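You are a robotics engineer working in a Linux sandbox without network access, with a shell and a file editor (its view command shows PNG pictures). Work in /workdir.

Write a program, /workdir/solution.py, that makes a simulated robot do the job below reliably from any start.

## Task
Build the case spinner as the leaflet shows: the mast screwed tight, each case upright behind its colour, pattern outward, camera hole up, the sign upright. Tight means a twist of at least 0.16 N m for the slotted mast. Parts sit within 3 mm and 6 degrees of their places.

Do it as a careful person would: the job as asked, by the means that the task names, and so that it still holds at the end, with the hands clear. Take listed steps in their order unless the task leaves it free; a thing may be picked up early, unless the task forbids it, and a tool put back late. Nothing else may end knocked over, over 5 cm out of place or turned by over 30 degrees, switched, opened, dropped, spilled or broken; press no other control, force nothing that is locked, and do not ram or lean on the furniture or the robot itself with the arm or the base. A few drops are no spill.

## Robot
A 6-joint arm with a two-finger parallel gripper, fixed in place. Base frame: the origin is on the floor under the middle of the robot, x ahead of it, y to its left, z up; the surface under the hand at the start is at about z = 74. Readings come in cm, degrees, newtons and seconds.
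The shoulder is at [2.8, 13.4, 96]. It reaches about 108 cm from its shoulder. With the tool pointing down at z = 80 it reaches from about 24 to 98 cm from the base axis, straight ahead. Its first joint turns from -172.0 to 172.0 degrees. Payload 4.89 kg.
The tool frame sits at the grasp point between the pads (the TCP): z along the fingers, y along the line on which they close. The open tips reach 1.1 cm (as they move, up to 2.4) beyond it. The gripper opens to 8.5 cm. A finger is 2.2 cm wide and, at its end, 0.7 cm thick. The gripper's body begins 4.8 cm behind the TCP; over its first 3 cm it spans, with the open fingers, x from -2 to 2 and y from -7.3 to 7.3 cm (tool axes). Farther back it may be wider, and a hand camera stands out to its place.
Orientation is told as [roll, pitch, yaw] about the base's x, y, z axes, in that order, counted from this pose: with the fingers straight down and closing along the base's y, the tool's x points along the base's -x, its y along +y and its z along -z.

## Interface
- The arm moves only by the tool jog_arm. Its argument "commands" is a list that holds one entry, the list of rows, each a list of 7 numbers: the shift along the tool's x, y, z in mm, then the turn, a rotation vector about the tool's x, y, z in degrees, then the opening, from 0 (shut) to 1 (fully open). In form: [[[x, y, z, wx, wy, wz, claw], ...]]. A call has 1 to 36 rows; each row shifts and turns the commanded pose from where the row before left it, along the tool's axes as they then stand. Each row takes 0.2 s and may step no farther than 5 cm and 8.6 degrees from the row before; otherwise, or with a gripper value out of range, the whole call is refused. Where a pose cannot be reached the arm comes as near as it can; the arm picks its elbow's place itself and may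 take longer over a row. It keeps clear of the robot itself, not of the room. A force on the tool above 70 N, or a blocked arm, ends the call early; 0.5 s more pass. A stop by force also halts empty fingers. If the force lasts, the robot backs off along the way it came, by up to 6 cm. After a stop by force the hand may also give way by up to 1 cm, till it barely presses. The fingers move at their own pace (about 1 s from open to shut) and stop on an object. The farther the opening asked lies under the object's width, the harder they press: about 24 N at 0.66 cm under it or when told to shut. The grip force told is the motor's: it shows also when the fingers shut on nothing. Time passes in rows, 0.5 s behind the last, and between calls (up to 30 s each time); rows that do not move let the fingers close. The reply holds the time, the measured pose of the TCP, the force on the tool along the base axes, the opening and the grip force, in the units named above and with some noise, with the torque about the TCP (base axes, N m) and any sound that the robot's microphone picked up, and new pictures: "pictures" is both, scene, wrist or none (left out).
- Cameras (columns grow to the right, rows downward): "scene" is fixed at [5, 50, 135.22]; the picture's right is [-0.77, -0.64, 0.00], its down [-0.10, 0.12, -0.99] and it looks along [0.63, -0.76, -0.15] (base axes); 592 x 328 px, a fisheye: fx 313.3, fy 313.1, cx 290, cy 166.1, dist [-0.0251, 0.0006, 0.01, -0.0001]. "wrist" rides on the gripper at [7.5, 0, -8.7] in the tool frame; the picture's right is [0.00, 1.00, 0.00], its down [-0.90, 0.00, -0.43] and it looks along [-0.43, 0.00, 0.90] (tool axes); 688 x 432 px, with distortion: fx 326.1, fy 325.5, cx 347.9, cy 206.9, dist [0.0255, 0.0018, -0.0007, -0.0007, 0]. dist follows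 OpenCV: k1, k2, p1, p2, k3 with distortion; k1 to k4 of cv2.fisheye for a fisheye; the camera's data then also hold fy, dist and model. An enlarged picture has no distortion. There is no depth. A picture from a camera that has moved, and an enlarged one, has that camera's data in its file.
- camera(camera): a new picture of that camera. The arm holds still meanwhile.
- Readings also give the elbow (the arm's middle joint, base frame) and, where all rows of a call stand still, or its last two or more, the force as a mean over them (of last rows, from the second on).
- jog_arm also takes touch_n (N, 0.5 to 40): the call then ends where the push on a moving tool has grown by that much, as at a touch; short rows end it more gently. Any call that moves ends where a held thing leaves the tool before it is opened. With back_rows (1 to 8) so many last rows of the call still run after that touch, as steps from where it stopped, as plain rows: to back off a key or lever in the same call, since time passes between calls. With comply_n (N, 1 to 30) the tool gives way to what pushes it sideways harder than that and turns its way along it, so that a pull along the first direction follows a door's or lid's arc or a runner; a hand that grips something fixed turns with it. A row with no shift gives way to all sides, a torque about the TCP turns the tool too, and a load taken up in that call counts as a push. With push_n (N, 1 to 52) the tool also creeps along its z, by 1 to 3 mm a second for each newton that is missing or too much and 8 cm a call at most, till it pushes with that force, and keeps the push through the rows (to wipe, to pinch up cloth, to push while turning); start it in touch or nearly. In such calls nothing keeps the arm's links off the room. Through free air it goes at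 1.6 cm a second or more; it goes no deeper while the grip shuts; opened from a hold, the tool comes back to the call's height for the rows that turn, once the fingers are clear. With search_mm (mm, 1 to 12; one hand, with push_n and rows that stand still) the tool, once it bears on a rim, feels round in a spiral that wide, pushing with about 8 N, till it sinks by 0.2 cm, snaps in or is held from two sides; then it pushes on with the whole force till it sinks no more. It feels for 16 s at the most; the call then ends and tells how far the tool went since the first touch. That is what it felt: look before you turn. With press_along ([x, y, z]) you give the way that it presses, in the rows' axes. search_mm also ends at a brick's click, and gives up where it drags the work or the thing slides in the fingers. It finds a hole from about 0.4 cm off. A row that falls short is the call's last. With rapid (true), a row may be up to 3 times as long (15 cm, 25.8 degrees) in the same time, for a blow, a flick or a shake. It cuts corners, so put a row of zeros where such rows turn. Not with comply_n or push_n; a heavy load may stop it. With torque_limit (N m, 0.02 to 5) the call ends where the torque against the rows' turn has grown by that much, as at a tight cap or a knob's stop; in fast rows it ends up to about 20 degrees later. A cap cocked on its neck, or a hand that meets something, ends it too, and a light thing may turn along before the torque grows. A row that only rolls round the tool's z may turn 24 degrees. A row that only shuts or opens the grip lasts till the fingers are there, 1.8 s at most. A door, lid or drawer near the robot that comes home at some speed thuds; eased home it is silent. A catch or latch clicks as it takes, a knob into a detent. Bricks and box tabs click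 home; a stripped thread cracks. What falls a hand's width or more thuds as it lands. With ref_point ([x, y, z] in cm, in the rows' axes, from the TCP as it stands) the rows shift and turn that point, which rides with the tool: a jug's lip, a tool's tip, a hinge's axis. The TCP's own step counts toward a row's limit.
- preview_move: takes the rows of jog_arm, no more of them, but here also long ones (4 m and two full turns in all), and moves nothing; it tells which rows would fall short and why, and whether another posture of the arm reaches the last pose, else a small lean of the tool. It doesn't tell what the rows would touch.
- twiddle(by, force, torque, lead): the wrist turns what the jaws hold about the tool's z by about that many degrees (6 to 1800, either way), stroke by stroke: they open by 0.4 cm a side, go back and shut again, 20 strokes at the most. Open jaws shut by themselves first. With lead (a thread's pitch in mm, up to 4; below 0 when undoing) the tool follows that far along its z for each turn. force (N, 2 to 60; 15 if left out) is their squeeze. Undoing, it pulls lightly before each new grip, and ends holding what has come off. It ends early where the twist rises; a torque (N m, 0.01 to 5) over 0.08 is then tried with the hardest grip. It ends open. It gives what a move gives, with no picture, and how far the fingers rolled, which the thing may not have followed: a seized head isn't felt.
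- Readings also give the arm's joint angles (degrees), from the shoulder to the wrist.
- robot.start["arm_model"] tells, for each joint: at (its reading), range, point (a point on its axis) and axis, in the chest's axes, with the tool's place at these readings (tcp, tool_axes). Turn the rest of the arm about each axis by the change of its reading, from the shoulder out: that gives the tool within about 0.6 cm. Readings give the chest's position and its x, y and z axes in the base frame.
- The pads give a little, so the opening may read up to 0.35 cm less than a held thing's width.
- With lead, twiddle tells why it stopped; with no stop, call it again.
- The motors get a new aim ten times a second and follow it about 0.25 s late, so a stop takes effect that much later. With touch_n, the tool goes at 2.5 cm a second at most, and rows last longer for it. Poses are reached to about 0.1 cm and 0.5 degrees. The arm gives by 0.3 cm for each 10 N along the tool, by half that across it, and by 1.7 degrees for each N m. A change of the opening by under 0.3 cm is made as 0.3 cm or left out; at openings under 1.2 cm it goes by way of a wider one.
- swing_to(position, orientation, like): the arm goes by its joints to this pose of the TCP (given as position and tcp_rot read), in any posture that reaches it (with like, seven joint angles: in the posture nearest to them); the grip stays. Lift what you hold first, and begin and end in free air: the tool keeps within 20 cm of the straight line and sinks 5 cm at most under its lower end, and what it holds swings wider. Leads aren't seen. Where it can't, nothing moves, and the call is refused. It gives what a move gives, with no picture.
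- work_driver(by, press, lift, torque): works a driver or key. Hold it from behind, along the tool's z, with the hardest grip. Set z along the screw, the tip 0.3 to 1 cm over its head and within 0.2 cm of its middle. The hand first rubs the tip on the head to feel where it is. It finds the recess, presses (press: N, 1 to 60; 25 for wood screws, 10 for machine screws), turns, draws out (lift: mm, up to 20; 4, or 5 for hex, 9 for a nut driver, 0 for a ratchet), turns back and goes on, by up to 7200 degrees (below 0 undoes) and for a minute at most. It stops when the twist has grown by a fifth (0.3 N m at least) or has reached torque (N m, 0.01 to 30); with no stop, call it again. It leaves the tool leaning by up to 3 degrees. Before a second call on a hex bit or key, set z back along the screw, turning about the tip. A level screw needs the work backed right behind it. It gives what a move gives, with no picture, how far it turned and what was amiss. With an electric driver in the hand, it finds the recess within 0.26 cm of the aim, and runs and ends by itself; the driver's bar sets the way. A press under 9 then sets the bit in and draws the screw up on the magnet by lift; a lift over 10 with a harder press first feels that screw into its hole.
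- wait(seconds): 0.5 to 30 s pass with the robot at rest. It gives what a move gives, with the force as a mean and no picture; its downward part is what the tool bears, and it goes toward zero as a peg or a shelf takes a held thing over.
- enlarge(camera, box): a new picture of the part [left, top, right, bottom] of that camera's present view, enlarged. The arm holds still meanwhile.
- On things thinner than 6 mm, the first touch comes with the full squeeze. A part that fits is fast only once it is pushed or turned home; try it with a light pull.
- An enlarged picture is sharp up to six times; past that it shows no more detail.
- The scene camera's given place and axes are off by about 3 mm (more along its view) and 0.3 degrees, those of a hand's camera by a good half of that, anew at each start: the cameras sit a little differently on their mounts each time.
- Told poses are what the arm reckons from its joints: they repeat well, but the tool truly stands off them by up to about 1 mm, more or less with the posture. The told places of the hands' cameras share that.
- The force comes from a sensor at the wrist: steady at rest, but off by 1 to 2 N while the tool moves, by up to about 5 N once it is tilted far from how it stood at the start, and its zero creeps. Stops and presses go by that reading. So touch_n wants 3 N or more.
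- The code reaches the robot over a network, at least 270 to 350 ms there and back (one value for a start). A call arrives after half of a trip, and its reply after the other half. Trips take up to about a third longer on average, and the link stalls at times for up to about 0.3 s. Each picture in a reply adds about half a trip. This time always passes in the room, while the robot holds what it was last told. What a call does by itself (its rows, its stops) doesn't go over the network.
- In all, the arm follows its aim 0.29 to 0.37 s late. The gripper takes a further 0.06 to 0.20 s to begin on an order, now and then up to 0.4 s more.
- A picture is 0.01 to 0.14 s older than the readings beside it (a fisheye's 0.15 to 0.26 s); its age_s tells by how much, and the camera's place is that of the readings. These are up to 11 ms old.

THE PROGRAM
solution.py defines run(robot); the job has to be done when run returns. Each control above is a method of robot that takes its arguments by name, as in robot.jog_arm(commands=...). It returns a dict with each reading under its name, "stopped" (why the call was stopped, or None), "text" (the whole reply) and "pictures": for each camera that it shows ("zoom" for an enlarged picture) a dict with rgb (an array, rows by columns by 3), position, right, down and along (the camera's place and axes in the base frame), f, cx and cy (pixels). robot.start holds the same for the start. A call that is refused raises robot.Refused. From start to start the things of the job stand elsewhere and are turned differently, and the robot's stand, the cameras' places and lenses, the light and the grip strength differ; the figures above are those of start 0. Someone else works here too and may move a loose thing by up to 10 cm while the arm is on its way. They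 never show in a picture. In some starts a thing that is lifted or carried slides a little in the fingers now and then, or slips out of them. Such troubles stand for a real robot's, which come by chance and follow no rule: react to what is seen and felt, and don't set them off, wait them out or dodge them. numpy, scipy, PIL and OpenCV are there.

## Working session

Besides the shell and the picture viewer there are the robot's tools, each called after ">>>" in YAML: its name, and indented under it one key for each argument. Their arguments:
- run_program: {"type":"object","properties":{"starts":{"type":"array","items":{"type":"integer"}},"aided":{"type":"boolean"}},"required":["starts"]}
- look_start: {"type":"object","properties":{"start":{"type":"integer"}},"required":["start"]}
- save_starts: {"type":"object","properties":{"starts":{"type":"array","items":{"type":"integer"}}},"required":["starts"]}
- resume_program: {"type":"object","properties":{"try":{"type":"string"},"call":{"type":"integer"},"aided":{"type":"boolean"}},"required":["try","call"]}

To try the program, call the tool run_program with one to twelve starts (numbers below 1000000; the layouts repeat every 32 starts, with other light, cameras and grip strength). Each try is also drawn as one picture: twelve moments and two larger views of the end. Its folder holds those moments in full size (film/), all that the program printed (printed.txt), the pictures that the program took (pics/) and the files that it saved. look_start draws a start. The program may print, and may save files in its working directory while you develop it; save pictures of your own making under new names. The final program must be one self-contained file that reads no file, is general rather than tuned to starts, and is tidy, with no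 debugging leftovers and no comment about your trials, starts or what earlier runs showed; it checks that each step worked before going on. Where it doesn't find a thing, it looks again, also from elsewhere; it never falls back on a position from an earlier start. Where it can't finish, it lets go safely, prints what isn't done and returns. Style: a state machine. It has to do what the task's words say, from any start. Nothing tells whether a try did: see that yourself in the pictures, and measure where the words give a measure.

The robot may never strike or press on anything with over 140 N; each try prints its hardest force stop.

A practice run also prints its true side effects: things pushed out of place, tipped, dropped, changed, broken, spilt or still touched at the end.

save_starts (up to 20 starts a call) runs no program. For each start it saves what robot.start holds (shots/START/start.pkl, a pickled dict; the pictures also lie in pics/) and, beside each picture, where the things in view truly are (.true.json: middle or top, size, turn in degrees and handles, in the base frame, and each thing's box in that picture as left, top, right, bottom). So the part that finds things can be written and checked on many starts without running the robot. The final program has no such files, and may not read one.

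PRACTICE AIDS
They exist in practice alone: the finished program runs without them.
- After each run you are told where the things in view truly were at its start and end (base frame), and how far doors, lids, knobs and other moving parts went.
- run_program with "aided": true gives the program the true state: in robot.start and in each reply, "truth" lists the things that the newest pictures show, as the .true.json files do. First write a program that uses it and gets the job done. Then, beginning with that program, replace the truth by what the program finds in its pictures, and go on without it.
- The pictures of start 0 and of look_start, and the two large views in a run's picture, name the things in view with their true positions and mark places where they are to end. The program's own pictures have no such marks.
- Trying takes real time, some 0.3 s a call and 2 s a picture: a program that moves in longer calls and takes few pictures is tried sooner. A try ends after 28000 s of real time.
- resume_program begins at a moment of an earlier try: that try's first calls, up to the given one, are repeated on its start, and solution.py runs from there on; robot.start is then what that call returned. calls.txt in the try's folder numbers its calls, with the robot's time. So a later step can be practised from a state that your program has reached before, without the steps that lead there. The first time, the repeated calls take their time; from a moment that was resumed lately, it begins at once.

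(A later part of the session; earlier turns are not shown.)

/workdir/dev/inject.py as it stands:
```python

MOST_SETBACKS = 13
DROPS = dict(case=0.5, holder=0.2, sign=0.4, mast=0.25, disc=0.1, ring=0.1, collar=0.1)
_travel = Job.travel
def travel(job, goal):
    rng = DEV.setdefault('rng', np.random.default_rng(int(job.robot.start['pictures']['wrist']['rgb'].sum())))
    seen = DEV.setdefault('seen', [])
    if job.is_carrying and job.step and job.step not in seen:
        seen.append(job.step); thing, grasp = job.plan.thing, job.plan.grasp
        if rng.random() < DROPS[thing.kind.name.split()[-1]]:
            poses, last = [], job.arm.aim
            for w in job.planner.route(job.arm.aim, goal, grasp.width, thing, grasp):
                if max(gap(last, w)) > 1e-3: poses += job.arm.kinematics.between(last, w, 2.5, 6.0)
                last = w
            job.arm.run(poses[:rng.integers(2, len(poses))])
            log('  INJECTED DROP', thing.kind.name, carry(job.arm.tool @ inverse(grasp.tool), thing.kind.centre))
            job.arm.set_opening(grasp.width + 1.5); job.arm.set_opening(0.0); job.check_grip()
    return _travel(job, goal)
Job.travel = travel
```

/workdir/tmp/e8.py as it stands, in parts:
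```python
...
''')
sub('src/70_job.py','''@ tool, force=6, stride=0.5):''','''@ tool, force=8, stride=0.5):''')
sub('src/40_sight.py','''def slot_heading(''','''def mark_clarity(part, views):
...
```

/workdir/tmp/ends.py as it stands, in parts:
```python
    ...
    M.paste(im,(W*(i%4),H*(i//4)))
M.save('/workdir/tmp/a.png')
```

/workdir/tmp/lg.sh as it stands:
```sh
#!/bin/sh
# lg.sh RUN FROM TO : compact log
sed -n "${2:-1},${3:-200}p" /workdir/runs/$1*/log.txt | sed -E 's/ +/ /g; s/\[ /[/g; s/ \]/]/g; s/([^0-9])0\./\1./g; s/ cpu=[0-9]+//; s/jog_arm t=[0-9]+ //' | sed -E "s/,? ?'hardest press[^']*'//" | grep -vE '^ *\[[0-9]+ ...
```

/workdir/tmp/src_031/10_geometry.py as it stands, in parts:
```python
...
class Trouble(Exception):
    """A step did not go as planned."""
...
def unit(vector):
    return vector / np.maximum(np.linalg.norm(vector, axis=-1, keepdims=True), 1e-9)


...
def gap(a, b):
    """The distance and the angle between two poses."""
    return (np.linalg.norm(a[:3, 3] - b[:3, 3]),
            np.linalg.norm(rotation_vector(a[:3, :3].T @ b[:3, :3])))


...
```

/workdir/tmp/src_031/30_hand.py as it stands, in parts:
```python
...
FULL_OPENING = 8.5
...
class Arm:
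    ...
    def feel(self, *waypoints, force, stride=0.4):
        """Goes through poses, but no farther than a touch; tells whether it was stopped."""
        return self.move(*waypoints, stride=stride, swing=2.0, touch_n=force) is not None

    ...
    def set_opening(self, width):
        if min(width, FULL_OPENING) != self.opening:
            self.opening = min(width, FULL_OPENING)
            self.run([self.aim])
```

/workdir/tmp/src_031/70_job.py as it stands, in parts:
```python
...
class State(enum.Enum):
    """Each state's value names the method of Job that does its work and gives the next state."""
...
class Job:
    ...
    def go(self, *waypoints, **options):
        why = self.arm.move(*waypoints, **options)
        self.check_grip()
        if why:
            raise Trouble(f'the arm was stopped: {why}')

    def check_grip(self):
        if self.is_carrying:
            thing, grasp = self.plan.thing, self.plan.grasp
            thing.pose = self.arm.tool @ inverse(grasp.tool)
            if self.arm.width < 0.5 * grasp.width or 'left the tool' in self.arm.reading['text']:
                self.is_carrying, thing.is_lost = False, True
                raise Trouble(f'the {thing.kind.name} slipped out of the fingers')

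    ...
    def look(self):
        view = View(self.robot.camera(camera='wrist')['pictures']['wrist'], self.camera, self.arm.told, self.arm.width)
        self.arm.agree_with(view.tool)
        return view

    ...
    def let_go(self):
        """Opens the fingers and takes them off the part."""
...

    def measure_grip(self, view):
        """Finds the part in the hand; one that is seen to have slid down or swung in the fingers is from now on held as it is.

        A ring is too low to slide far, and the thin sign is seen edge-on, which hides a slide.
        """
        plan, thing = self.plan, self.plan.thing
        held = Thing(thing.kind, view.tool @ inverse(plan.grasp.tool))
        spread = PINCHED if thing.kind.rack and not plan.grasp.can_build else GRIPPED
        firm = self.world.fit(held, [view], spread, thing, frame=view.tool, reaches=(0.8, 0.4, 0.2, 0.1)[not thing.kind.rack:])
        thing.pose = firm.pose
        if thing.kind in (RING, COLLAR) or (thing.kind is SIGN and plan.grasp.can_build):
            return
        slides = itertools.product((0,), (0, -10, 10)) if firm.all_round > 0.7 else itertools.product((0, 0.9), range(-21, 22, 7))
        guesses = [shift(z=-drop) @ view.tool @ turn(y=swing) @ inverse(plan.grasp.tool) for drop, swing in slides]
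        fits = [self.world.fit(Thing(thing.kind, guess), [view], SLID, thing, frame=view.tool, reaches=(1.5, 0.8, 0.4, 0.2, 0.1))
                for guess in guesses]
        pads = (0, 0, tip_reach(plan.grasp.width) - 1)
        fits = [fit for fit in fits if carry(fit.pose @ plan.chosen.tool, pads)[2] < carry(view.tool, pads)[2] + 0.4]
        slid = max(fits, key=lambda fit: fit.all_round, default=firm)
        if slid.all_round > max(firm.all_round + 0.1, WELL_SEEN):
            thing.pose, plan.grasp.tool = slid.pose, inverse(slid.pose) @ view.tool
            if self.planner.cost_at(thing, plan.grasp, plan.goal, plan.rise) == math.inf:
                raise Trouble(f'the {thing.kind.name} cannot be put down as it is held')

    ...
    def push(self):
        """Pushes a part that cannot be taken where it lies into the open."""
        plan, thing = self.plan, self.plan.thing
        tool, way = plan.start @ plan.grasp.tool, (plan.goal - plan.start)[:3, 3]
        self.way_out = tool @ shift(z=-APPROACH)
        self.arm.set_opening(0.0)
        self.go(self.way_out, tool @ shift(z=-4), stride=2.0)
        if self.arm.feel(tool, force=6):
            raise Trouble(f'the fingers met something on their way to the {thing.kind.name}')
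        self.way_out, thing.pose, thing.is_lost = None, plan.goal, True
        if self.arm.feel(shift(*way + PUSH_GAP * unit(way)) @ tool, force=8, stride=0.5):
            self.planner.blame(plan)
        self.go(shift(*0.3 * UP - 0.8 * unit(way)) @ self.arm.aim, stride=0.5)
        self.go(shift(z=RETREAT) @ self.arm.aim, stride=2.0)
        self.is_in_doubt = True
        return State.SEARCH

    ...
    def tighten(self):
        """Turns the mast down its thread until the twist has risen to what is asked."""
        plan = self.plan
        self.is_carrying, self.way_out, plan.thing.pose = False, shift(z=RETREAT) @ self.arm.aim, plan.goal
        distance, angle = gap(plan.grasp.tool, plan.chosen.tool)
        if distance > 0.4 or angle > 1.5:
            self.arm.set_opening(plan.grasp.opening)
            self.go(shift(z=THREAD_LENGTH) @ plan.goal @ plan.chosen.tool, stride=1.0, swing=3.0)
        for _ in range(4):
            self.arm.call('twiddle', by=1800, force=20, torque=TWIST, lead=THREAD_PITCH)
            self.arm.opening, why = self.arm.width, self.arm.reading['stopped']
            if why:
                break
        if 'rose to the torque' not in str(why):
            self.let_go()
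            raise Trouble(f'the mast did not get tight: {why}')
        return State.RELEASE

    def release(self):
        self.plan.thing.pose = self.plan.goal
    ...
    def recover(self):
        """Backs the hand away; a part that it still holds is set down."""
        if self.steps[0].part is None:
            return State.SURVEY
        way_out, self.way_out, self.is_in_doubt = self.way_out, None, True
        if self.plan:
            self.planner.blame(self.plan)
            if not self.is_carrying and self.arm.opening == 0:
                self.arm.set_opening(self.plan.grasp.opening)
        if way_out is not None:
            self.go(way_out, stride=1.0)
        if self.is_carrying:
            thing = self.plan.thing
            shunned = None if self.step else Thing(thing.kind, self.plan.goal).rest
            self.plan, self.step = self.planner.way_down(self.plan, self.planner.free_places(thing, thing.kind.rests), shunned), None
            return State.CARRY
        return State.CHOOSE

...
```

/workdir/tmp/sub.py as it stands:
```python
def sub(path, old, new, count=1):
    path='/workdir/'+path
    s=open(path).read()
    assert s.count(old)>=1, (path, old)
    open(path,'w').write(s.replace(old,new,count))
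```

```bash
cd /workdir && python - <<'E'
import sys; sys.path.insert(0,'/workdir/tmp')
from sub import sub
J='src/70_job.py'
sub(J,"unit(way)) @ tool, force=8, stride=0.5):","unit(way)) @ tool, force=20, stride=0.3):")
sub(J,'''        if self.arm.feel(tool, force=6):
            raise Trouble(f'the fingers met something on their way to the {thing.kind.name}')
        view = self.look()
''','''        if self.arm.feel(tool, force=6) and gap(self.arm.tool, tool)[0] > 0.25:
            raise Trouble(f'the fingers met something on their way to the {thing.kind.name}')
        view = self.look()
''')
sub(J,'''    def measure_grip(self, view):
''','''    def notice_clinging(self):
        """Tries whether a part that is as wide as the open hand has come along in it, and tells if so."""
        if self.plan.grasp.clings and not self.is_carrying:
            self.arm.set_opening(0.0)
            self.is_carrying = self.arm.width > 0.5 * FULL_OPENING
            self.check_grip()
        return self.is_carrying

    def measure_grip(self, view):
''')
sub(J,'''        self.let_go()
        return State.CHECK if self.step else State.CHOOSE
''','''        self.let_go()
        if self.notice_clinging():
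            raise Trouble(f'the {self.plan.thing.kind.name} does not leave the fingers')
        return State.CHECK if self.step else State.CHOOSE
''')
sub(J,'''            self.go(way_out, stride=1.0)
        if self.is_carrying:
            thing = self.plan.thing
''','''            self.go(way_out, stride=1.0)
        if self.plan and self.notice_clinging():
            thing = self.plan.thing
            thing.is_lost = False
''')
E
grep -n "def recover" -A22 src/70_job.py
```

```text
560:    def recover(self):
561-        """Backs the hand away; a part that it still holds is set down."""
562-        if self.steps[0].part is None:
563-            return State.SURVEY
564-        way_out, self.way_out, self.is_in_doubt = self.way_out, None, True
565-        if self.plan:
566-            self.planner.blame(self.plan)
567-            if not self.is_carrying and self.arm.opening == 0:
568-                self.arm.set_opening(self.plan.grasp.opening)
569-        if way_out is not None:
570-            self.go(way_out, stride=1.0)
571-        if self.plan and self.notice_clinging():
572-            thing = self.plan.thing
573-            thing.is_lost = False
574-            shunned = None if self.step else Thing(thing.kind, self.plan.goal).rest
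575-            self.plan, self.step = self.planner.way_down(self.plan, self.planner.free_places(thing, thing.kind.rests), shunned), None
576-            return State.CARRY
577-        return State.CHOOSE
578-
579-    def give_up(self):
580-        """Says what is not done, stands what the hand holds on whatever is under it, and lifts the hand clear."""
581-        print('Not done:', ', '.join(step.name for step in self.steps if step.part is None))
582-        if self.is_carrying:
```

```bash
cd /workdir && python - <<'E'
import sys; sys.path.insert(0,'/workdir/tmp')
from sub import sub
J='src/70_job.py'
sub(J,'''    def notice_clinging(self):
        """Tries whether a part that is as wide as the open hand has come along in it, and tells if so."""
''','''    def holds_part(self):
        """Tells whether the part is in the hand; one that is as wide as the open hand may have come along in it unasked."""
''')
sub(J,"if self.notice_clinging():","if self.holds_part():")
sub(J,"if self.plan and self.notice_clinging():","if self.plan and self.holds_part():")
E
grep -n "def unit" -A3 src/10_geometry.py; ./devbuild.sh dev/inject.py; python -c "import solution"
```

```text
69:def unit(vector):
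70-    return vector / np.maximum(np.linalg.norm(vector, axis=-1, keepdims=True), 1e-9)
71-
72-
```

>>> run_program:
  starts: [386,389,392,394,396,399,400,403,404,407,409,415]
  aided: true

```text
start 386: the program ran to its end; ended at 2191 s after 811 calls; force stops 0; side effects: none; picture: runs/035_start386/film.png
truly, at the start (base frame, cm): wide bearing ring middle [61.0, 8.6, 75.2], turned -158.0 degrees; small collar middle [70.4, 17.9, 75.2], turned -69.0 degrees; case holder middle [68.8, -33.4, 77.8], turned -7.0 degrees; orange flower case middle [85.8, 26.5, 82.3], turned -90.0 degrees; case holder middle [61.2, -24.9, 77.8], turned 47.0 degrees; green star case middle [85.8, -25.5, 82.3], turned -90.0 degrees; case holder middle [54.5, -9.3, 74.9], turned 85.0 degrees; blue dragon case middle [85.8, 38.5, 82.3], turned -90.0 degrees; case holder middle [73.1, -21.7, 77.8], turned 89.0 degrees; pink dotted case middle [85.8, -13.5, 82.3], turned -90.0 degrees; spinner disc middle [63.2, 33.7, 76.1], turned 115.0 degrees; shop sign middle [78.0, -21.5, 77.8], turned -90.0 degrees; slotted mast middle [76.6, -5.5, 76.2], turned 174.0 degrees
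truly, at the end (base frame, cm): small collar middle [74.5, 6.5, 79.9], turned -9.0 degrees; case holder middle [74.6, 0.7, 80.3], turned 1.0 degrees; orange flower case middle [80.6, 6.5, 85.8], turned 91.0 degrees; case holder middle [74.5, 12.3, 80.3], turned -179.0 degrees; green star case middle [74.5, 12.6, 85.8], turned -179.0 degrees; case holder middle [68.7, 6.4, 80.3], turned -90.0 degrees; blue dragon case middle [68.4, 6.5, 85.8], turned -90.0 degrees; case holder middle [80.3, 6.6, 80.3], turned 91.0 degrees; pink dotted case middle [74.6, 0.3, 85.8], turned 1.0 degrees; spinner disc middle [74.5, 6.5, 78.2], turned 91.0 degrees; shop sign middle [74.5, 6.6, 97.7], turned -73.0 degrees; slotted mast middle [74.5, 6.5, 88.4], turned 107.0 degrees; spinner work mat middle [74.5, 6.5, 75.6], turned -90.0 degrees; leaflet middle [104.9, 6.8, 87.3], turned -91.0 degrees; black dummy phone middle [102.3, 11.1, 143.5], turned -92.0 degrees; white dummy phone middle [102.3, 19.7, 143.5], turned -87.0 degrees
Trouble in state CARRY: the mast slipped out of the fingers
Trouble in state CARRY: the orange case slipped out of the fingers
Trouble in state CARRY: the blue case slipped out of the fingers
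Trouble in state LOWER: the blue case does not go into its place
Trouble in state REACH: the blue case is not where it was
Trouble in state TAKE: the fingers met something on their way to the orange case
Trouble in state TAKE: the fingers met something on their way to the orange case
Trouble in state TAKE: the orange case slipped out of the fingers
Trouble in state CARRY: the orange case slipped out of the fingers
The case spinner is built.

start 389: the program ran to its end; ended at 1748 s after 630 calls; force stops 0; side effects: none; picture: runs/035_start389/film.png
truly, at the start (base frame, cm): wide bearing ring middle [51.1, 26.3, 75.2], turned 77.0 degrees; small collar middle [61.0, 35.0, 75.2], turned -90.0 degrees; case holder middle [44.4, 12.5, 74.9], turned -98.0 degrees; orange flower case middle [75.8, 41.5, 82.3], turned -90.0 degrees; case holder middle [51.4, -15.8, 77.8], turned 81.0 degrees; green star case middle [75.8, -10.5, 82.3], turned -90.0 degrees; case holder middle [46.8, -0.2, 77.0], turned -79.0 degrees; blue dragon case middle [75.8, 53.5, 82.3], turned -90.0 degrees; case holder middle [59.2, -12.9, 77.8], turned -112.0 degrees; pink dotted case middle [75.8, 1.5, 82.3], turned -90.0 degrees; spinner disc middle [56.2, 51.7, 76.1], turned 67.0 degrees; shop sign middle [68.0, -6.5, 77.8], turned -90.0 degrees; slotted mast middle [68.0, 7.5, 82.7], turned -90.0 degrees; spinner foot middle [64.5, 21.5, 78.4], turned -90.0 degrees; spinner work mat middle [64.5, 21.5, 75.6], turned -90.0 degrees
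truly, at the end (base frame, cm): small collar middle [64.5, 21.5, 79.9], turned -129.0 degrees; case holder middle [61.5, 26.4, 80.3], turned -149.0 degrees; orange flower case middle [75.7, 41.5, 82.3], turned -90.0 degrees; case holder middle [69.4, 24.4, 80.3], turned 120.0 degrees; green star case middle [75.7, -10.5, 82.3], turned -90.0 degrees; case holder middle [61.3, 19.5, 80.2], turned -59.0 degrees; blue dragon case middle [75.7, 53.5, 82.3], turned -90.0 degrees; case holder middle [67.4, 16.5, 80.3], turned 31.0 degrees; pink dotted case middle [75.7, 1.5, 82.3], turned -90.0 degrees; spinner disc middle [64.5, 21.5, 78.2], turned 31.0 degrees; shop sign middle [68.0, -6.5, 77.8], turned -90.0 degrees; slotted mast middle [64.5, 21.5, 88.4], turned -89.0 degrees; spinner work mat middle [64.5, 21.5, 75.6], turned -90.0 degrees
Trouble in state CARRY: the holder slipped out of the fingers
Trouble in state CARRY: the holder slipped out of the fingers
Trouble in state CARRY: the holder slipped out of the fingers
Trouble in state TAKE: the holder is not between the fingers
Trouble in state TAKE: the holder is not between the fingers
Trouble in state CHOOSE: there is no way to put the holder behind pink
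Trouble in state CHOOSE: there is no way to put the holder behind pink
Not done: the holder behind pink, the blue case in its holder, the pink case in its holder, the orange case in its holder, the green case in its holder, the sign in the s

start 392: the program ran to its end; ended at 1464 s after 560 calls; force stops 0; side effects: none; picture: runs/035_start392/film.png
truly, at the start (base frame, cm): wide bearing ring middle [62.6, 1.4, 75.2], turned 171.0 degrees; small collar middle [70.0, 23.7, 75.2], turned 87.0 degrees; case holder middle [61.4, -23.4, 77.8], turned -8.0 degrees; orange flower case middle [85.8, 31.5, 82.3], turned -90.0 degrees; case holder middle [59.7, -17.3, 77.8], turned -172.0 degrees; green star case middle [85.8, -20.5, 82.3], turned -90.0 degrees; case holder middle [61.6, -11.2, 77.8], turned -159.0 degrees; blue dragon case middle [85.8, 43.5, 82.3], turned -90.0 degrees; case holder middle [70.0, -20.5, 77.8], turned -90.0 degrees; pink dotted case middle [85.8, -8.5, 82.3], turned -90.0 degrees; spinner disc middle [70.0, 39.5, 76.1], turned -70.0 degrees; shop sign middle [78.0, -16.5, 77.8], turned -90.0 degrees; slotted mast middle [78.0, -2.5, 82.7], turned -90.0 degrees; spinner foot middle [74.5, 11.5, 78.4], turned -90.0 degrees; spinner work mat middle [74.5, 11.5, 75.6], turned -90.0 degrees
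truly, at the end (base frame, cm): small collar middle [74.5, 11.5, 79.9], turned 142.0 degrees; case holder middle [68.7, 11.5, 80.3], turned -90.0 degrees; orange flower case middle [68.4, 11.5, 85.8], turned -90.0 degrees; case holder middle [80.3, 11.5, 80.3], turned 90.0 degrees; green star case middle [74.5, 5.3, 85.8], turned 0.0 degrees; case holder middle [74.5, 17.3, 80.3], turned 180.0 degrees; blue dragon case middle [80.6, 11.5, 85.8], turned 90.0 degrees; case holder middle [74.5, 5.7, 80.3], turned 0.0 degrees; pink dotted case middle [74.6, 17.6, 85.8], turned 180.0 degrees; spinner disc middle [74.5, 11.5, 78.2], turned -90.0 degrees; shop sign middle [81.0, -10.2, 75.8], turned 96.0 degrees; slotted mast middle [74.5, 11.5, 88.4], turned -82.0 degrees; spinner work mat middle [74.5, 11.5, 75.6], turned -90.0 degrees; leaflet middle [104.0, 11.5, 87.3], turned -90.0 degrees; black dummy phone middle [102.3, 16.1, 143.5], turned -92.0 degrees; white dummy phone middle [102.3, 24.7, 143.5], turned -87.0 degrees
Trouble in state CARRY: the collar slipped out of the fingers
Trouble in state CARRY: the holder slipped out of the fingers
Trouble in state CARRY: the orange case slipped out of the fingers
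Trouble in state CARRY: the sign slipped out of the fingers
Trouble in state CHOOSE: there is no way to put the sign in the slot
Trouble in state CHOOSE: there is no way to put the sign in the slot
Trouble in state CHOOSE: there is no way to put the sign in the slot
Trouble in state CHOOSE: there is no way to put the sign in the slot
Trouble in state CHOOSE: there is no way to put the sign in the slot
Trouble in state CHOOSE: there is no way to put the sign in the slot
Trouble in state CHOOSE: there is no way to put the sign in the slot
Trouble in state CHOOSE: there is no way to put the sign in the slot
Trouble in state CHOOSE: there is no way to put the sign in the slot
Not done: the sign in the slot

start 394: the program ran to its end; ended at 1305 s after 501 calls; force stops 0; side effects: none; picture: runs/035_start394/film.png
truly, at the start (base frame, cm): wide bearing ring middle [60.1, 15.4, 75.2], turned -137.0 degrees; small collar middle [71.0, 20.0, 75.2], turned -90.0 degrees; case holder middle [54.6, 10.4, 77.0], turned -90.0 degrees; orange flower case middle [85.8, 26.5, 82.3], turned -90.0 degrees; case holder middle [62.1, -22.6, 77.8], turned -116.0 degrees; green star case middle [85.8, -25.5, 82.3], turned -90.0 degrees; case holder middle [55.2, -8.5, 77.0], turned -106.0 degrees; blue dragon case middle [85.8, 38.5, 82.3], turned -90.0 degrees; case holder middle [70.0, -25.5, 77.8], turned -90.0 degrees; pink dotted case middle [85.8, -13.5, 82.3], turned -90.0 degrees; spinner disc middle [65.0, 36.2, 76.1], turned 20.0 degrees; shop sign middle [78.0, -21.5, 77.8], turned -90.0 degrees; slotted mast middle [78.0, -7.5, 82.7], turned -90.0 degrees
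truly, at the end (base frame, cm): small collar middle [74.5, 6.5, 79.9], turned -61.0 degrees; case holder middle [68.8, 6.3, 80.3], turned -88.0 degrees; orange flower case middle [74.7, 0.4, 85.8], turned 1.0 degrees; case holder middle [80.3, 6.6, 80.3], turned 92.0 degrees; green star case middle [80.7, 6.7, 85.8], turned 92.0 degrees; case holder middle [74.3, 12.3, 80.3], turned -179.0 degrees; blue dragon case middle [74.3, 12.6, 85.8], turned -179.0 degrees; case holder middle [74.7, 0.7, 80.3], turned 1.0 degrees; pink dotted case middle [68.4, 6.3, 85.8], turned -88.0 degrees; spinner disc middle [74.5, 6.5, 78.2], turned 1.0 degrees; shop sign middle [74.5, 6.3, 97.7], turned -82.0 degrees; slotted mast middle [74.5, 6.5, 88.4], turned -82.0 degrees; spinner work mat middle [74.5, 6.5, 75.6], turned -90.0 degrees; leaflet middle [104.0, 6.5, 87.3], turned -90.0 degrees; black dummy phone middle [102.3, 11.1, 143.5], turned -92.0 degrees; white dummy phone middle [102.3, 19.7, 143.5], turned -87.0 degrees
Trouble in state CARRY: the holder slipped out of the fingers
Trouble in state CARRY: the holder slipped out of the fingers
Trouble in state TAKE: the fingers met something on their way to the holder
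Trouble in state CARRY: the orange case slipped out of the fingers
The case spinner is built.

start 396: the program ran to its end; ended at 1752 s after 569 calls; force stops 0; side effects: none; picture: runs/035_start396/film.png
truly, at the start (base frame, cm): wide bearing ring middle [52.4, 13.2, 75.2], turned -112.0 degrees; small collar middle [61.0, 30.0, 75.2], turned -90.0 degrees; case holder middle [50.0, 24.8, 77.8], turned 91.0 degrees; orange flower case middle [75.8, 36.5, 82.3], turned -90.0 degrees; case holder middle [46.0, -8.8, 77.0], turned 88.0 degrees; green star case middle [75.8, -15.5, 82.3], turned -90.0 degrees; case holder middle [45.6, 8.6, 77.0], turned -89.0 degrees; blue dragon case middle [75.8, 48.5, 82.3], turned -90.0 degrees; case holder middle [61.1, -14.8, 77.8], turned 5.0 degrees; pink dotted case middle [75.8, -3.5, 82.3], turned -90.0 degrees; spinner disc middle [60.0, 44.5, 76.1], turned -70.0 degrees; shop sign middle [68.0, -11.5, 77.8], turned -90.0 degrees; slotted mast middle [68.0, 2.5, 82.7], turned -90.0 degrees; spinner foot middle [64.5, 16.5, 78.4], turned -90.0 degrees; spinner work mat middle [64.5, 16.5, 75.6], turned -90.0 degrees; leaflet middle [94.0, 16.5, 87.3], turned -90.0 degrees
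truly, at the end (base frame, cm): case holder middle [70.3, 16.2, 80.3], turned 88.0 degrees; orange flower case middle [58.4, 16.7, 85.8], turned -92.0 degrees; case holder middle [58.8, 16.7, 80.3], turned -92.0 degrees; green star case middle [64.2, 10.4, 85.7], turned -2.0 degrees; case holder middle [64.8, 22.3, 80.3], turned 178.0 degrees; blue dragon case middle [70.7, 16.2, 85.8], turned 88.0 degrees; case holder middle [64.3, 10.7, 80.3], turned -2.0 degrees; pink dotted case middle [64.9, 22.6, 85.8], turned 178.0 degrees; spinner disc middle [64.5, 16.5, 78.2], turned -92.0 degrees; shop sign middle [65.2, 15.0, 83.3], turned -140.0 degrees; slotted mast middle [64.5, 16.5, 88.4], turned -84.0 degrees; small blue argyle case middle [92.3, -22.5, 143.4], turned -88.0 degrees; small purple argyle case middle [92.3, -13.9, 143.4], turned -91.0 degrees; small grey argyle case middle [92.3, -5.3, 143.4], turned -87.0 degrees
Trouble in state CARRY: the orange case slipped out of the fingers
Trouble in state CARRY: the sign slipped out of the fingers
Trouble in state SEARCH: the sign cannot be found
Trouble in state SEARCH: the sign cannot be found
Trouble in state SEARCH: the sign cannot be found
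Trouble in state SEARCH: the sign cannot be found
Trouble in state SEARCH: the sign cannot be found
Trouble in state SEARCH: the sign cannot be found
Trouble in state SEARCH: the sign cannot be found
Trouble in state SEARCH: the sign cannot be found
Trouble in state SEARCH: the sign cannot be found
Trouble in state SEARCH: the sign cannot be found
Trouble in state SEARCH: the sign cannot be found
Not done: the sign in the slot

start 399: the program ran to its end; ended at 1398 s after 537 calls; force stops 0; side effects: none; picture: runs/035_start399/film.png
truly, at the start (base frame, cm): wide bearing ring middle [61.5, 16.2, 75.2], turned 72.0 degrees; small collar middle [71.0, 20.0, 75.2], turned -90.0 degrees; case holder middle [66.3, -12.9, 77.8], turned -84.0 degrees; orange flower case middle [85.8, 26.5, 82.3], turned -90.0 degrees; case holder middle [54.2, -30.4, 74.9], turned -94.0 degrees; green star case middle [85.8, -25.5, 82.3], turned -90.0 degrees; case holder middle [72.2, -14.7, 77.8], turned 105.0 degrees; blue dragon case middle [85.8, 38.5, 82.3], turned -90.0 degrees; case holder middle [70.0, -25.5, 77.8], turned -90.0 degrees; pink dotted case middle [85.8, -13.5, 82.3], turned -90.0 degrees; spinner disc middle [68.5, 37.4, 76.1], turned 112.0 degrees; shop sign middle [78.0, -21.5, 77.8], turned -90.0 degrees; slotted mast middle [78.0, -7.5, 82.7], turned -90.0 degrees
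truly, at the end (base frame, cm): small collar middle [74.5, 6.5, 79.9], turned -87.0 degrees; case holder middle [74.6, 0.7, 80.3], turned 0.0 degrees; orange flower case middle [80.7, 6.5, 85.8], turned 90.0 degrees; case holder middle [80.3, 6.5, 80.3], turned 90.0 degrees; green star case middle [74.6, 12.2, 85.8], turned 1.0 degrees; case holder middle [74.6, 12.3, 80.3], turned -179.0 degrees; blue dragon case middle [68.4, 6.4, 85.8], turned -90.0 degrees; case holder middle [68.8, 6.5, 80.3], turned -90.0 degrees; pink dotted case middle [74.6, 0.4, 85.8], turned 0.0 degrees; spinner disc middle [74.5, 6.5, 78.2], turned 90.0 degrees; shop sign middle [74.5, 6.4, 97.7], turned -82.0 degrees; slotted mast middle [74.5, 6.5, 88.4], turned -82.0 degrees; spinner work mat middle [74.5, 6.5, 75.6], turned -90.0 degrees; leaflet middle [108.5, 11.1, 87.3], turned -90.0 degrees; black dummy phone middle [102.3, 11.1, 143.5], turned -92.0 degrees; white dummy phone middle [102.3, 19.7, 143.5], turned -87.0 degrees
Trouble in state TAKE: the disc is not between the fingers
Trouble in state CARRY: the orange case slipped out of the fingers
Trouble in state CARRY: the green case slipped out of the fingers
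Trouble in state CARRY: the blue case slipped out of the fingers
The case spinner is built.

start 400: the program ran to its end; ended at 1952 s after 725 calls; force stops 0; side effects: none; picture: runs/035_start400/film.png
truly, at the start (base frame, cm): wide bearing ring middle [67.0, 21.7, 75.2], turned -57.0 degrees; small collar middle [76.0, 23.8, 75.2], turned -179.0 degrees; case holder middle [76.6, -9.3, 77.8], turned -75.0 degrees; orange flower case middle [90.8, 31.5, 82.3], turned -90.0 degrees; case holder middle [69.2, -26.5, 77.8], turned -127.0 degrees; green star case middle [90.8, -20.5, 82.3], turned -90.0 degrees; case holder middle [64.3, -0.6, 77.8], turned 0.0 degrees; blue dragon case middle [90.8, 43.5, 82.3], turned -90.0 degrees; case holder middle [75.0, -20.5, 77.8], turned -90.0 degrees; pink dotted case middle [90.8, -8.5, 82.3], turned -90.0 degrees; spinner disc middle [75.0, 39.5, 76.1], turned -70.0 degrees; shop sign middle [83.0, -16.5, 77.8], turned -90.0 degrees; slotted mast middle [83.0, -2.5, 82.7], turned -90.0 degrees
truly, at the end (base frame, cm): case holder middle [73.7, 11.5, 80.3], turned -90.0 degrees; orange flower case middle [73.4, 11.5, 85.8], turned -90.0 degrees; case holder middle [79.5, 17.4, 80.3], turned -179.0 degrees; green star case middle [79.5, 5.9, 85.8], turned 1.0 degrees; case holder middle [79.5, 5.7, 80.3], turned 1.0 degrees; blue dragon case middle [85.7, 11.6, 85.8], turned 90.0 degrees; case holder middle [85.3, 11.6, 80.3], turned 90.0 degrees; pink dotted case middle [79.6, 17.7, 85.8], turned -179.0 degrees; spinner disc middle [79.5, 11.5, 78.2], turned -90.0 degrees; shop sign middle [78.8, 1.4, 80.0], turned -33.0 degrees; slotted mast middle [79.5, 11.5, 88.4], turned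 -48.0 degrees
Trouble in state CARRY: the mast slipped out of the fingers
Trouble in state LOWER: the mast does not go into its place
Trouble in state CARRY: the holder slipped out of the fingers
Trouble in state CARRY: the green case slipped out of the fingers
Trouble in state CARRY: the sign slipped out of the fingers
Trouble in state CHOOSE: there is no way to put the sign in the slot
Trouble in state SEARCH: the sign cannot be found
Trouble in state REACH: the sign is not where it was
Trouble in state SEARCH: the sign cannot be found
Trouble in state SEARCH: the sign cannot be found
Trouble in state SEARCH: the sign cannot be found
Trouble in state SEARCH: the sign cannot be found
Trouble in state SEARCH: the sign cannot be found
Not done: the sign in the slot

start 403: the program ran to its end; ended at 1748 s after 568 calls; force stops 0; side effects: designer orange on the floor; picture: runs/035_start403/film.png
truly, at the start (base frame, cm): wide bearing ring middle [87.7, 6.8, 75.2], turned 176.0 degrees; small collar middle [71.0, 25.0, 75.2], turned -90.0 degrees; case holder middle [60.7, -14.3, 77.8], turned -27.0 degrees; orange flower case middle [85.8, 31.5, 82.3], turned -90.0 degrees; case holder middle [60.5, -23.3, 77.8], turned 1.0 degrees; green star case middle [85.8, -20.5, 82.3], turned -90.0 degrees; case holder middle [60.3, -1.9, 77.8], turned -36.0 degrees; blue dragon case middle [85.8, 43.5, 82.3], turned -90.0 degrees; case holder middle [70.0, -20.5, 77.8], turned -90.0 degrees; pink dotted case middle [85.8, -8.5, 82.3], turned -90.0 degrees; spinner disc middle [68.3, 41.7, 76.1], turned 41.0 degrees; shop sign middle [78.0, -16.5, 77.8], turned -90.0 degrees; slotted mast middle [78.0, -2.5, 82.7], turned -90.0 degrees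; spinner foot middle [74.5, 11.5, 78.4], turned -90.0 degrees; spinner work mat middle [74.5, 11.5, 75.6], turned -90.0 degrees
truly, at the end (base frame, cm): small collar middle [74.3, 11.5, 79.9], turned -64.0 degrees; case holder middle [76.9, 6.3, 80.3], turned 27.0 degrees; orange flower case middle [-57.1, 39.3, 0.6], turned 50.0 degrees; case holder middle [71.7, 16.7, 80.3], turned -153.0 degrees; green star case middle [79.8, 14.4, 85.8], turned 117.0 degrees; case holder middle [69.2, 8.9, 80.3], turned -63.0 degrees; blue dragon case middle [71.5, 16.9, 85.7], turned -153.0 degrees; case holder middle [79.5, 14.2, 80.3], turned 117.0 degrees; pink dotted case middle [68.9, 8.7, 85.8], turned -63.0 degrees; spinner disc middle [74.3, 11.5, 78.2], turned 27.0 degrees; shop sign middle [78.0, -16.5, 77.8], turned -90.0 degrees; slotted mast middle [74.3, 11.5, 88.4], turned -85.0 degrees; small purple argyle case middle [102.3, -18.9, 143.4], turned -91.0 degrees; small grey argyle case middle [102.3, -10.3, 143.4], turned -87.0 degrees
Trouble in state CARRY: the orange case slipped out of the fingers
Trouble in state CARRY: the blue case slipped out of the fingers
Trouble in state SEARCH: the orange case cannot be found
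Trouble in state SEARCH: the orange case cannot be found
Trouble in state SEARCH: the orange case cannot be found
Trouble in state SEARCH: the orange case cannot be found
Trouble in state SEARCH: the orange case cannot be found
Trouble in state SEARCH: the orange case cannot be found
Trouble in state SEARCH: the orange case cannot be found
Trouble in state SEARCH: the orange case cannot be found
Trouble in state SEARCH: the orange case cannot be found
Trouble in state SEARCH: the orange case cannot be found
Trouble in state SEARCH: the orange case cannot be found
Not done: the orange case in its holder, the sign in the slot

start 404: the program ran to its end; ended at 768 s after 333 calls; force stops 0; side effects: none; picture: runs/035_start404/film.png
truly, at the start (base frame, cm): wide bearing ring middle [66.1, 17.9, 75.2], turned 152.0 degrees; small collar middle [80.0, 28.3, 75.2], turned 38.0 degrees; case holder middle [76.4, 2.5, 77.8], turned -113.0 degrees; orange flower case middle [90.8, 36.5, 82.3], turned -90.0 degrees; case holder middle [70.0, -13.7, 77.8], turned -81.0 degrees; green star case middle [90.8, -15.5, 82.3], turned -90.0 degrees; case holder middle [65.1, -20.9, 77.8], turned -87.0 degrees; blue dragon case middle [90.8, 48.5, 82.3], turned -90.0 degrees; case holder middle [76.8, -14.2, 77.8], turned -96.0 degrees; pink dotted case middle [90.8, -3.5, 82.3], turned -90.0 degrees; spinner disc middle [75.0, 44.5, 76.1], turned -70.0 degrees; shop sign middle [83.0, -11.5, 77.8], turned -90.0 degrees; slotted mast middle [83.0, 2.5, 82.7], turned -90.0 degrees; spinner foot middle [79.5, 16.5, 78.4], turned -90.0 degrees; spinner work mat middle [79.5, 16.5, 75.6], turned -90.0 degrees
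truly, at the end (base frame, cm): small collar middle [79.5, 16.5, 79.9], turned -24.0 degrees; case holder middle [75.5, 2.2, 77.8], turned -112.0 degrees; orange flower case middle [90.8, 36.5, 82.3], turned -90.0 degrees; case holder middle [70.0, -13.7, 77.8], turned -81.0 degrees; green star case middle [90.8, -15.5, 82.3], turned -90.0 degrees; case holder middle [65.1, -20.9, 77.8], turned -87.0 degrees; blue dragon case middle [90.8, 48.5, 82.3], turned -90.0 degrees; case holder middle [76.8, -14.2, 77.8], turned -96.0 degrees; pink dotted case middle [90.8, -3.5, 82.3], turned -90.0 degrees; spinner disc middle [79.5, 16.5, 78.2], turned -90.0 degrees; shop sign middle [83.0, -11.5, 77.8], turned -90.0 degrees; slotted mast middle [79.4, 23.3, 79.8], turned -99.0 degrees; small blue argyle case middle [107.3, -22.5, 143.4], turned -88.0 degrees; small purple argyle case middle [107.3, -13.9, 143.4], turned -91.0 degrees
Trouble in state CARRY: the ring slipped out of the fingers
Trouble in state TAKE: the holder slipped out of the fingers
Trouble in state CARRY: the mast slipped out of the fingers
Trouble in state SEARCH: the mast cannot be found
Trouble in state SEARCH: the mast cannot be found
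Trouble in state SEARCH: the mast cannot be found
Trouble in state SEARCH: the mast cannot be found
Trouble in state SEARCH: the mast cannot be found
Trouble in state SEARCH: the mast cannot be found
Trouble in state SEARCH: the mast cannot be found
Trouble in state SEARCH: the mast cannot be found
Trouble in state SEARCH: the mast cannot be found
Trouble in state SEARCH: the mast cannot be found
Not done: the mast on the post, the holder behind blue, the holder behind pink, the holder behind orange, the holder behind green, the blue case in its holder, the pink c

start 407: the program ran to its end; ended at 349 s after 168 calls; force stops 0; side effects: none; picture: runs/035_start407/film.png
truly, at the start (base frame, cm): wide bearing ring middle [55.1, 9.7, 75.2], turned 33.0 degrees; small collar middle [66.0, 14.0, 75.2], turned -22.0 degrees; case holder middle [58.0, -17.5, 77.8], turned -90.0 degrees; orange flower case middle [80.8, 21.5, 82.3], turned -90.0 degrees; case holder middle [82.4, -37.1, 77.8], turned -180.0 degrees; green star case middle [80.8, -30.5, 82.3], turned -90.0 degrees; case holder middle [54.3, -17.0, 77.8], turned 93.0 degrees; blue dragon case middle [80.8, 33.5, 82.3], turned -90.0 degrees; case holder middle [64.6, -27.7, 77.8], turned 39.0 degrees; pink dotted case middle [80.8, -18.5, 82.3], turned -90.0 degrees; spinner disc middle [65.0, 29.5, 76.1], turned -70.0 degrees; shop sign middle [73.0, -26.5, 77.8], turned -90.0 degrees; slotted mast middle [73.0, -12.5, 82.7], turned -90.0 degrees; spinner foot middle [69.5, 1.5, 78.4], turned -90.0 degrees; spinner work mat middle [69.5, 1.5, 75.6], turned -90.0 degrees
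truly, at the end (base frame, cm): wide bearing ring middle [55.1, 9.7, 75.2], turned 33.0 degrees; small collar middle [66.0, 14.0, 75.2], turned -22.0 degrees; case holder middle [58.0, -17.5, 77.8], turned -90.0 degrees; orange flower case middle [80.8, 21.5, 82.3], turned -90.0 degrees; case holder middle [82.4, -37.1, 77.8], turned -180.0 degrees; green star case middle [80.8, -30.5, 82.3], turned -90.0 degrees; case holder middle [54.3, -17.0, 77.8], turned 93.0 degrees; blue dragon case middle [80.8, 33.5, 82.3], turned -90.0 degrees; case holder middle [64.6, -27.7, 77.8], turned 39.0 degrees; pink dotted case middle [80.8, -18.5, 82.3], turned -90.0 degrees; spinner disc middle [65.0, 29.5, 76.1], turned -70.0 degrees; shop sign middle [73.0, -26.5, 77.8], turned -90.0 degrees; slotted mast middle [73.0, -12.5, 82.7], turned -90.0 degrees; spinner foot middle [69.5, 1.5, 78.4], turned -90.0 degrees; spinner work mat middle [69.5, 1.5, 75.6], turned -90.0 degrees; leaflet middle [103.2, 5.9, 87.3], turned -90.0 degrees
Trouble in state CHOOSE: there is no way to put the ring on the post
Trouble in state CHOOSE: there is no way to put the ring on the post
Trouble in state CHOOSE: there is no way to put the ring on the post
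Trouble in state CHOOSE: there is no way to put the ring on the post
Trouble in state CHOOSE: there is no way to put the ring on the post
Trouble in state CHOOSE: there is no way to put the ring on the post
Trouble in state CHOOSE: there is no way to put the ring on the post
Trouble in state CHOOSE: there is no way to put the ring on the post
Trouble in state CHOOSE: there is no way to put the ring on the post
Trouble in state CHOOSE: there is no way to put the ring on the post
Trouble in state CHOOSE: there is no way to put the ring on the post
Trouble in state CHOOSE: there is no way to put the ring on the post
Trouble in state CHOOSE: there is no way to put the ring on the post
Not done: the ring on the post, the disc on the post, the collar on the post, the mast on the post, the holder behind blue, the holder behind pink, the holder behind oran

start 409: the program ran to its end; ended at 977 s after 372 calls; force stops 0; side effects: none; picture: runs/035_start409/film.png
truly, at the start (base frame, cm): wide bearing ring middle [65.8, 9.4, 75.2], turned -94.0 degrees; small collar middle [76.0, 25.0, 75.2], turned -90.0 degrees; case holder middle [64.1, 1.8, 77.8], turned -7.0 degrees; orange flower case middle [90.8, 31.5, 82.3], turned -90.0 degrees; case holder middle [65.2, -24.0, 77.8], turned 5.0 degrees; green star case middle [90.8, -20.5, 82.3], turned -90.0 degrees; case holder middle [87.5, -27.0, 77.8], turned 1.0 degrees; blue dragon case middle [90.8, 43.5, 82.3], turned -90.0 degrees; case holder middle [77.9, -16.5, 77.8], turned -79.0 degrees; pink dotted case middle [90.8, -8.5, 82.3], turned -90.0 degrees; spinner disc middle [75.0, 39.5, 76.1], turned -70.0 degrees; shop sign middle [83.0, -16.5, 77.8], turned -90.0 degrees; slotted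 mast middle [83.0, -2.5, 82.7], turned -90.0 degrees; spinner foot middle [79.5, 11.5, 78.4], turned -90.0 degrees; spinner work mat middle [79.5, 11.5, 75.6], turned -90.0 degrees
truly, at the end (base frame, cm): small collar middle [79.5, 11.5, 79.9], turned -63.0 degrees; case holder middle [79.4, 5.7, 80.3], turned -1.0 degrees; orange flower case middle [90.7, 31.5, 82.3], turned -90.0 degrees; case holder middle [73.6, 11.6, 80.3], turned -91.0 degrees; green star case middle [90.7, -20.5, 82.3], turned -90.0 degrees; case holder middle [91.3, 12.5, 76.3], turned 98.0 degrees; blue dragon case middle [90.7, 43.5, 82.3], turned -90.0 degrees; case holder middle [79.6, 17.3, 80.3], turned 179.0 degrees; pink dotted case middle [90.7, -8.5, 82.3], turned -90.0 degrees; spinner disc middle [79.5, 11.5, 78.2], turned -91.0 degrees; shop sign middle [83.0, -16.5, 77.8], turned -90.0 degrees; slotted mast middle [79.5, 11.5, 88.4], turned -82.0 degrees; spinner work mat middle [79.5, 11.5, 75.6], turned -90.0 degrees; leaflet middle [109.0, 11.5, 87.3], turned -90.0 degrees; black dummy phone middle [107.3, 16.1, 143.5], turned -92.0 degrees
Trouble in state CARRY: the holder slipped out of the fingers
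Trouble in state CHOOSE: there is no way to put the holder behind blue
Trouble in state CHOOSE: there is no way to put the holder behind blue
Trouble in state CHOOSE: there is no way to put the holder behind blue
Trouble in state CHOOSE: there is no way to put the holder behind blue
Trouble in state CHOOSE: there is no way to put the holder behind blue
Trouble in state CHOOSE: there is no way to put the holder behind blue
Trouble in state CHOOSE: there is no way to put the holder behind blue
Trouble in state CHOOSE: there is no way to put the holder behind blue
Trouble in state CHOOSE: there is no way to put the holder behind blue
Trouble in state CHOOSE: there is no way to put the holder behind blue
Trouble in state CHOOSE: there is no way to put the holder behind blue
Trouble in state CHOOSE: there is no way to put the holder behind blue
Not done: the holder behind blue, the blue case in its holder, the pink case in its holder, the orange case in its holder, the green case in its holder, the sign in the s

start 415: the program ran to its end; ended at 1923 s after 624 calls; force stops 0; side effects: designer blue on the floor; picture: runs/035_start415/film.png
truly, at the start (base frame, cm): wide bearing ring middle [56.7, 23.0, 75.2], turned -148.0 degrees; small collar middle [64.4, 30.1, 75.2], turned -74.0 degrees; case holder middle [51.0, 13.5, 77.0], turned -90.0 degrees; orange flower case middle [80.8, 36.5, 82.3], turned -90.0 degrees; case holder middle [54.5, -13.2, 77.8], turned -75.0 degrees; green star case middle [80.8, -15.5, 82.3], turned -90.0 degrees; case holder middle [60.6, -15.6, 77.8], turned -74.0 degrees; blue dragon case middle [80.8, 48.5, 82.3], turned -90.0 degrees; case holder middle [69.8, -14.5, 77.8], turned -81.0 degrees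; pink dotted case middle [80.8, -3.5, 82.3], turned -90.0 degrees; spinner disc middle [58.3, 47.2, 76.1], turned 165.0 degrees; shop sign middle [73.0, -11.5, 77.8], turned -90.0 degrees; slotted mast middle [73.0, 2.5, 82.7], turned -90.0 degrees
truly, at the end (base frame, cm): small collar middle [69.5, 16.5, 79.9], turned -75.0 degrees; case holder middle [74.8, 14.1, 80.3], turned 65.0 degrees; orange flower case middle [72.1, 22.0, 85.7], turned 155.0 degrees; case holder middle [67.1, 11.2, 80.3], turned -24.0 degrees; green star case middle [63.9, 19.1, 85.8], turned -115.0 degrees; case holder middle [71.9, 21.7, 80.3], turned 155.0 degrees; blue dragon case middle [-5.5, 47.8, 0.6], turned 135.0 degrees; case holder middle [64.3, 18.9, 80.3], turned -115.0 degrees; pink dotted case middle [75.1, 14.1, 85.8], turned 65.0 degrees; spinner disc middle [69.5, 16.5, 78.2], turned 155.0 degrees; shop sign middle [73.0, -11.5, 77.8], turned -90.0 degrees; slotted mast middle [69.5, 16.5, 88.4], turned -87.0 degrees; small blue argyle case middle [97.3, -22.5, 143.4], turned -88.0 degrees; small purple argyle case middle [97.3, -13.9, 143.4], turned -91.0 degrees
Trouble in state CARRY: the holder slipped out of the fingers
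Trouble in state CARRY: the blue case slipped out of the fingers
Trouble in state CARRY: the orange case slipped out of the fingers
Trouble in state REACH: the blue case is not where it was
Trouble in state SEARCH: the blue case cannot be found
Trouble in state SEARCH: the blue case cannot be found
Trouble in state SEARCH: the blue case cannot be found
Trouble in state SEARCH: the blue case cannot be found
Trouble in state REACH: the blue case is not where it was
Trouble in state SEARCH: the blue case cannot be found
Trouble in state SEARCH: the blue case cannot be found
Trouble in state SEARCH: the blue case cannot be found
Trouble in state SEARCH: the blue case cannot be found
Not done: the blue case in its holder, the sign in the slot
```

```bash
cd /workdir; sh tmp/lg.sh 035_start407 1 30 200; cat tmp/q1.py | cut -c1-220; cat tmp/rv.py | cut -c1-200 | grep -n "^def \|^class "
```

```text
SURVEY call=0 t=0
 fit[24] mat LEVEL s=.28 n=465 d=[-.51 -.35 -.] r=[. . -.2] 
 missing [] cam [. . .] [. . .]
>> Trouble in state CHOOSE: there is no way to put the ring on the post
RECOVER call=24 t=46
SEARCH call=24 t=46
 missing [] cam [. . .] [. . .]
REVIEW call=30 t=87
 fit[36] spinner ON_THE_POST s=.77 n=330 d=[.03 -.08 .01] r=[. -. -.] err [4.37 -27.96 1.46] tilt .0/0
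 fit[36] pink case SEATED GONE? s=.41 n=129 d=[-.14 .21 .03] r=[1. .4 .1] err [. -.11 1.8] dyaw 179.6 tilt .8/92
 fit[36] orange case SEATED GONE? s=.44 n=145 d=[-. -.05 -.15] r=[-.2 -.8 .6] err [-.33 -.08 1.01] dyaw -178.9 tilt 5.0/92
>> Trouble in state CHOOSE: there is no way to put the ring on the post
RECOVER call=36 t=98
SEARCH call=36 t=98
 missing [] cam [. . .] [. . .]
REVIEW call=42 t=110
 fit[48] spinner ON_THE_POST s=.77 n=330 d=[. -. .01] r=[. -. -.] err [4.37 -27.96 1.46] tilt .0/0
 fit[48] pink case SEATED GONE? s=.41 n=134 d=[-.08 .25 -.05] r=[1.3 .3 .3] err [-. -.06 1.72] dyaw 179.8 tilt .9/92
 fit[48] orange case SEATED GONE? s=.43 n=147 d=[.01 -.07 -.11] r=[-.1 -.8 .6] err [-.3 -.07 1.05] dyaw -178.9 tilt 4.9/92
>> Trouble in state CHOOSE: there is no way to put the ring on the post
RECOVER call=48 t=121
SEARCH call=48 t=121
exec(open('/workdir/tmp/rv.py').read().split("if __name__")[0])
def use(run):
    Rb.start=snaps(run)[0]['start']; st=pickle.load(open('/workdir/shots/0/start.pkl','rb')); Rb.start['pictures']=st['pictures']
def stuck(run):
    """call of the first 'no way' choose"""
    c=None; out=[]
    for l in open(f'/workdir/runs/{run}/log.txt'):
        if l.startswith('CHOOSE'): c=int(l.split('call=')[1].split()[0])
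        if 'no way' in l: out.append(c)
    return out
def show(items,cols=3,scale=0.66):
    ims=[]
    for run,c in items:
        use(run); job,v=at(run,c); T=[t for t in job.world.things if not t.is_lost]
        im=draw(v,T,T,sc=1); cv2.putText(im,f'{run[-3:]}:{c}',(5,25),0,0.9,(0,255,255),2); ims.append(cv2.resize(im,None,fx=scale,fy=scale,interpolation=cv2.INTER_AREA))
    sheet(ims,cols)
def chain(job,step,thing):
    import time
    for i in range(5):
        t0=time.time()
        p=next(iter(job.planner.plans(thing,step.seats(),step.rise)),None); fin=p is not None
        p=p or job.planner.detour(thing,step.seats(),step.rise)
        if not p: print('NONE'); return
        K=job.arm.kinematics
        print('final' if fin else 'detour', f'c={p.cost:.1f}', thing.rest, K.attitude(thing.as_taken@p.grasp.tool).round(), '->', Thing(thing.kind,p.goal).rest, p.goal[:3,3].round(), K.attitude(p.goal@p.grasp.tool).round
        if fin: return
        thing.pose=p.goal
STUCK=[('028_start%d'%n,k) for n,k in ((192,0),(199,0),(201,0),(202,0),(210,0),(212,0),(195,0),(195,2))]
def stuck_job(run,k):
    use(run); job,s=job_at(run,stuck(run)[k],'choose')
    if any(t.is_lost for t in job.world.things) or True:
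        S=[s for s in snaps(run) if s['tag']=='choose' and s['call']==stuck(run)[k]]; job=Job(Rb()); restore(job,S[0])
        for s in S:
            if not any(t[3] for t in s['things']): restore(job,s); break
    step=job.due()[0]; step=[s for s in job.due() if job.world.loose(s.kind)][0]
    return job,step,job.world.loose(step.kind)[0]
def why(job,thing,n=4):
    P=job.planner; others=P.obstacles(thing); rows=[]
    for g in GRASPS[thing.kind]:
        tool=thing.as_taken@g.tool
        if P.strain(tool[None],[LIFT*UP,-APPROACH*tool[None][:,:3,2]])[0]==math.inf: continue
        itself=Thing(CASE_SHELL if thing.kind.rack is CASE_RACK else thing.kind, thing.as_taken)
        a=P.clearances([shift(z=r)@tool for r in (0,2,LIFT)],g.width,others).min(1)
        b=P.clearances([tool@shift(z=-d) for d in (0,1.2,2.5,4,6,8,10)],g.opening,others+[itself]).min(1)
        gaps=np.minimum(np.r_[a,9],b); i=gaps.argmin()
        rows.append((gaps[i].round(2),(['table']+[o.kind.name for o in others]+['self'])[i],round(g.width,1),g.tool[:3,3].round(1).tolist(),job.arm.kinematics.attitude(tool).round().tolist()))
    print('  reachable',len(rows))
    for r in sorted(rows,key=lambda r:-r[0])[:n]: print('   ',*r)
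3:class Rb:
7:def snaps(run):
13:def picture(run,call):
19:def job_at(run,call,tag='look'):
22:def at(run,call):
27:def looks(run,tag):
```

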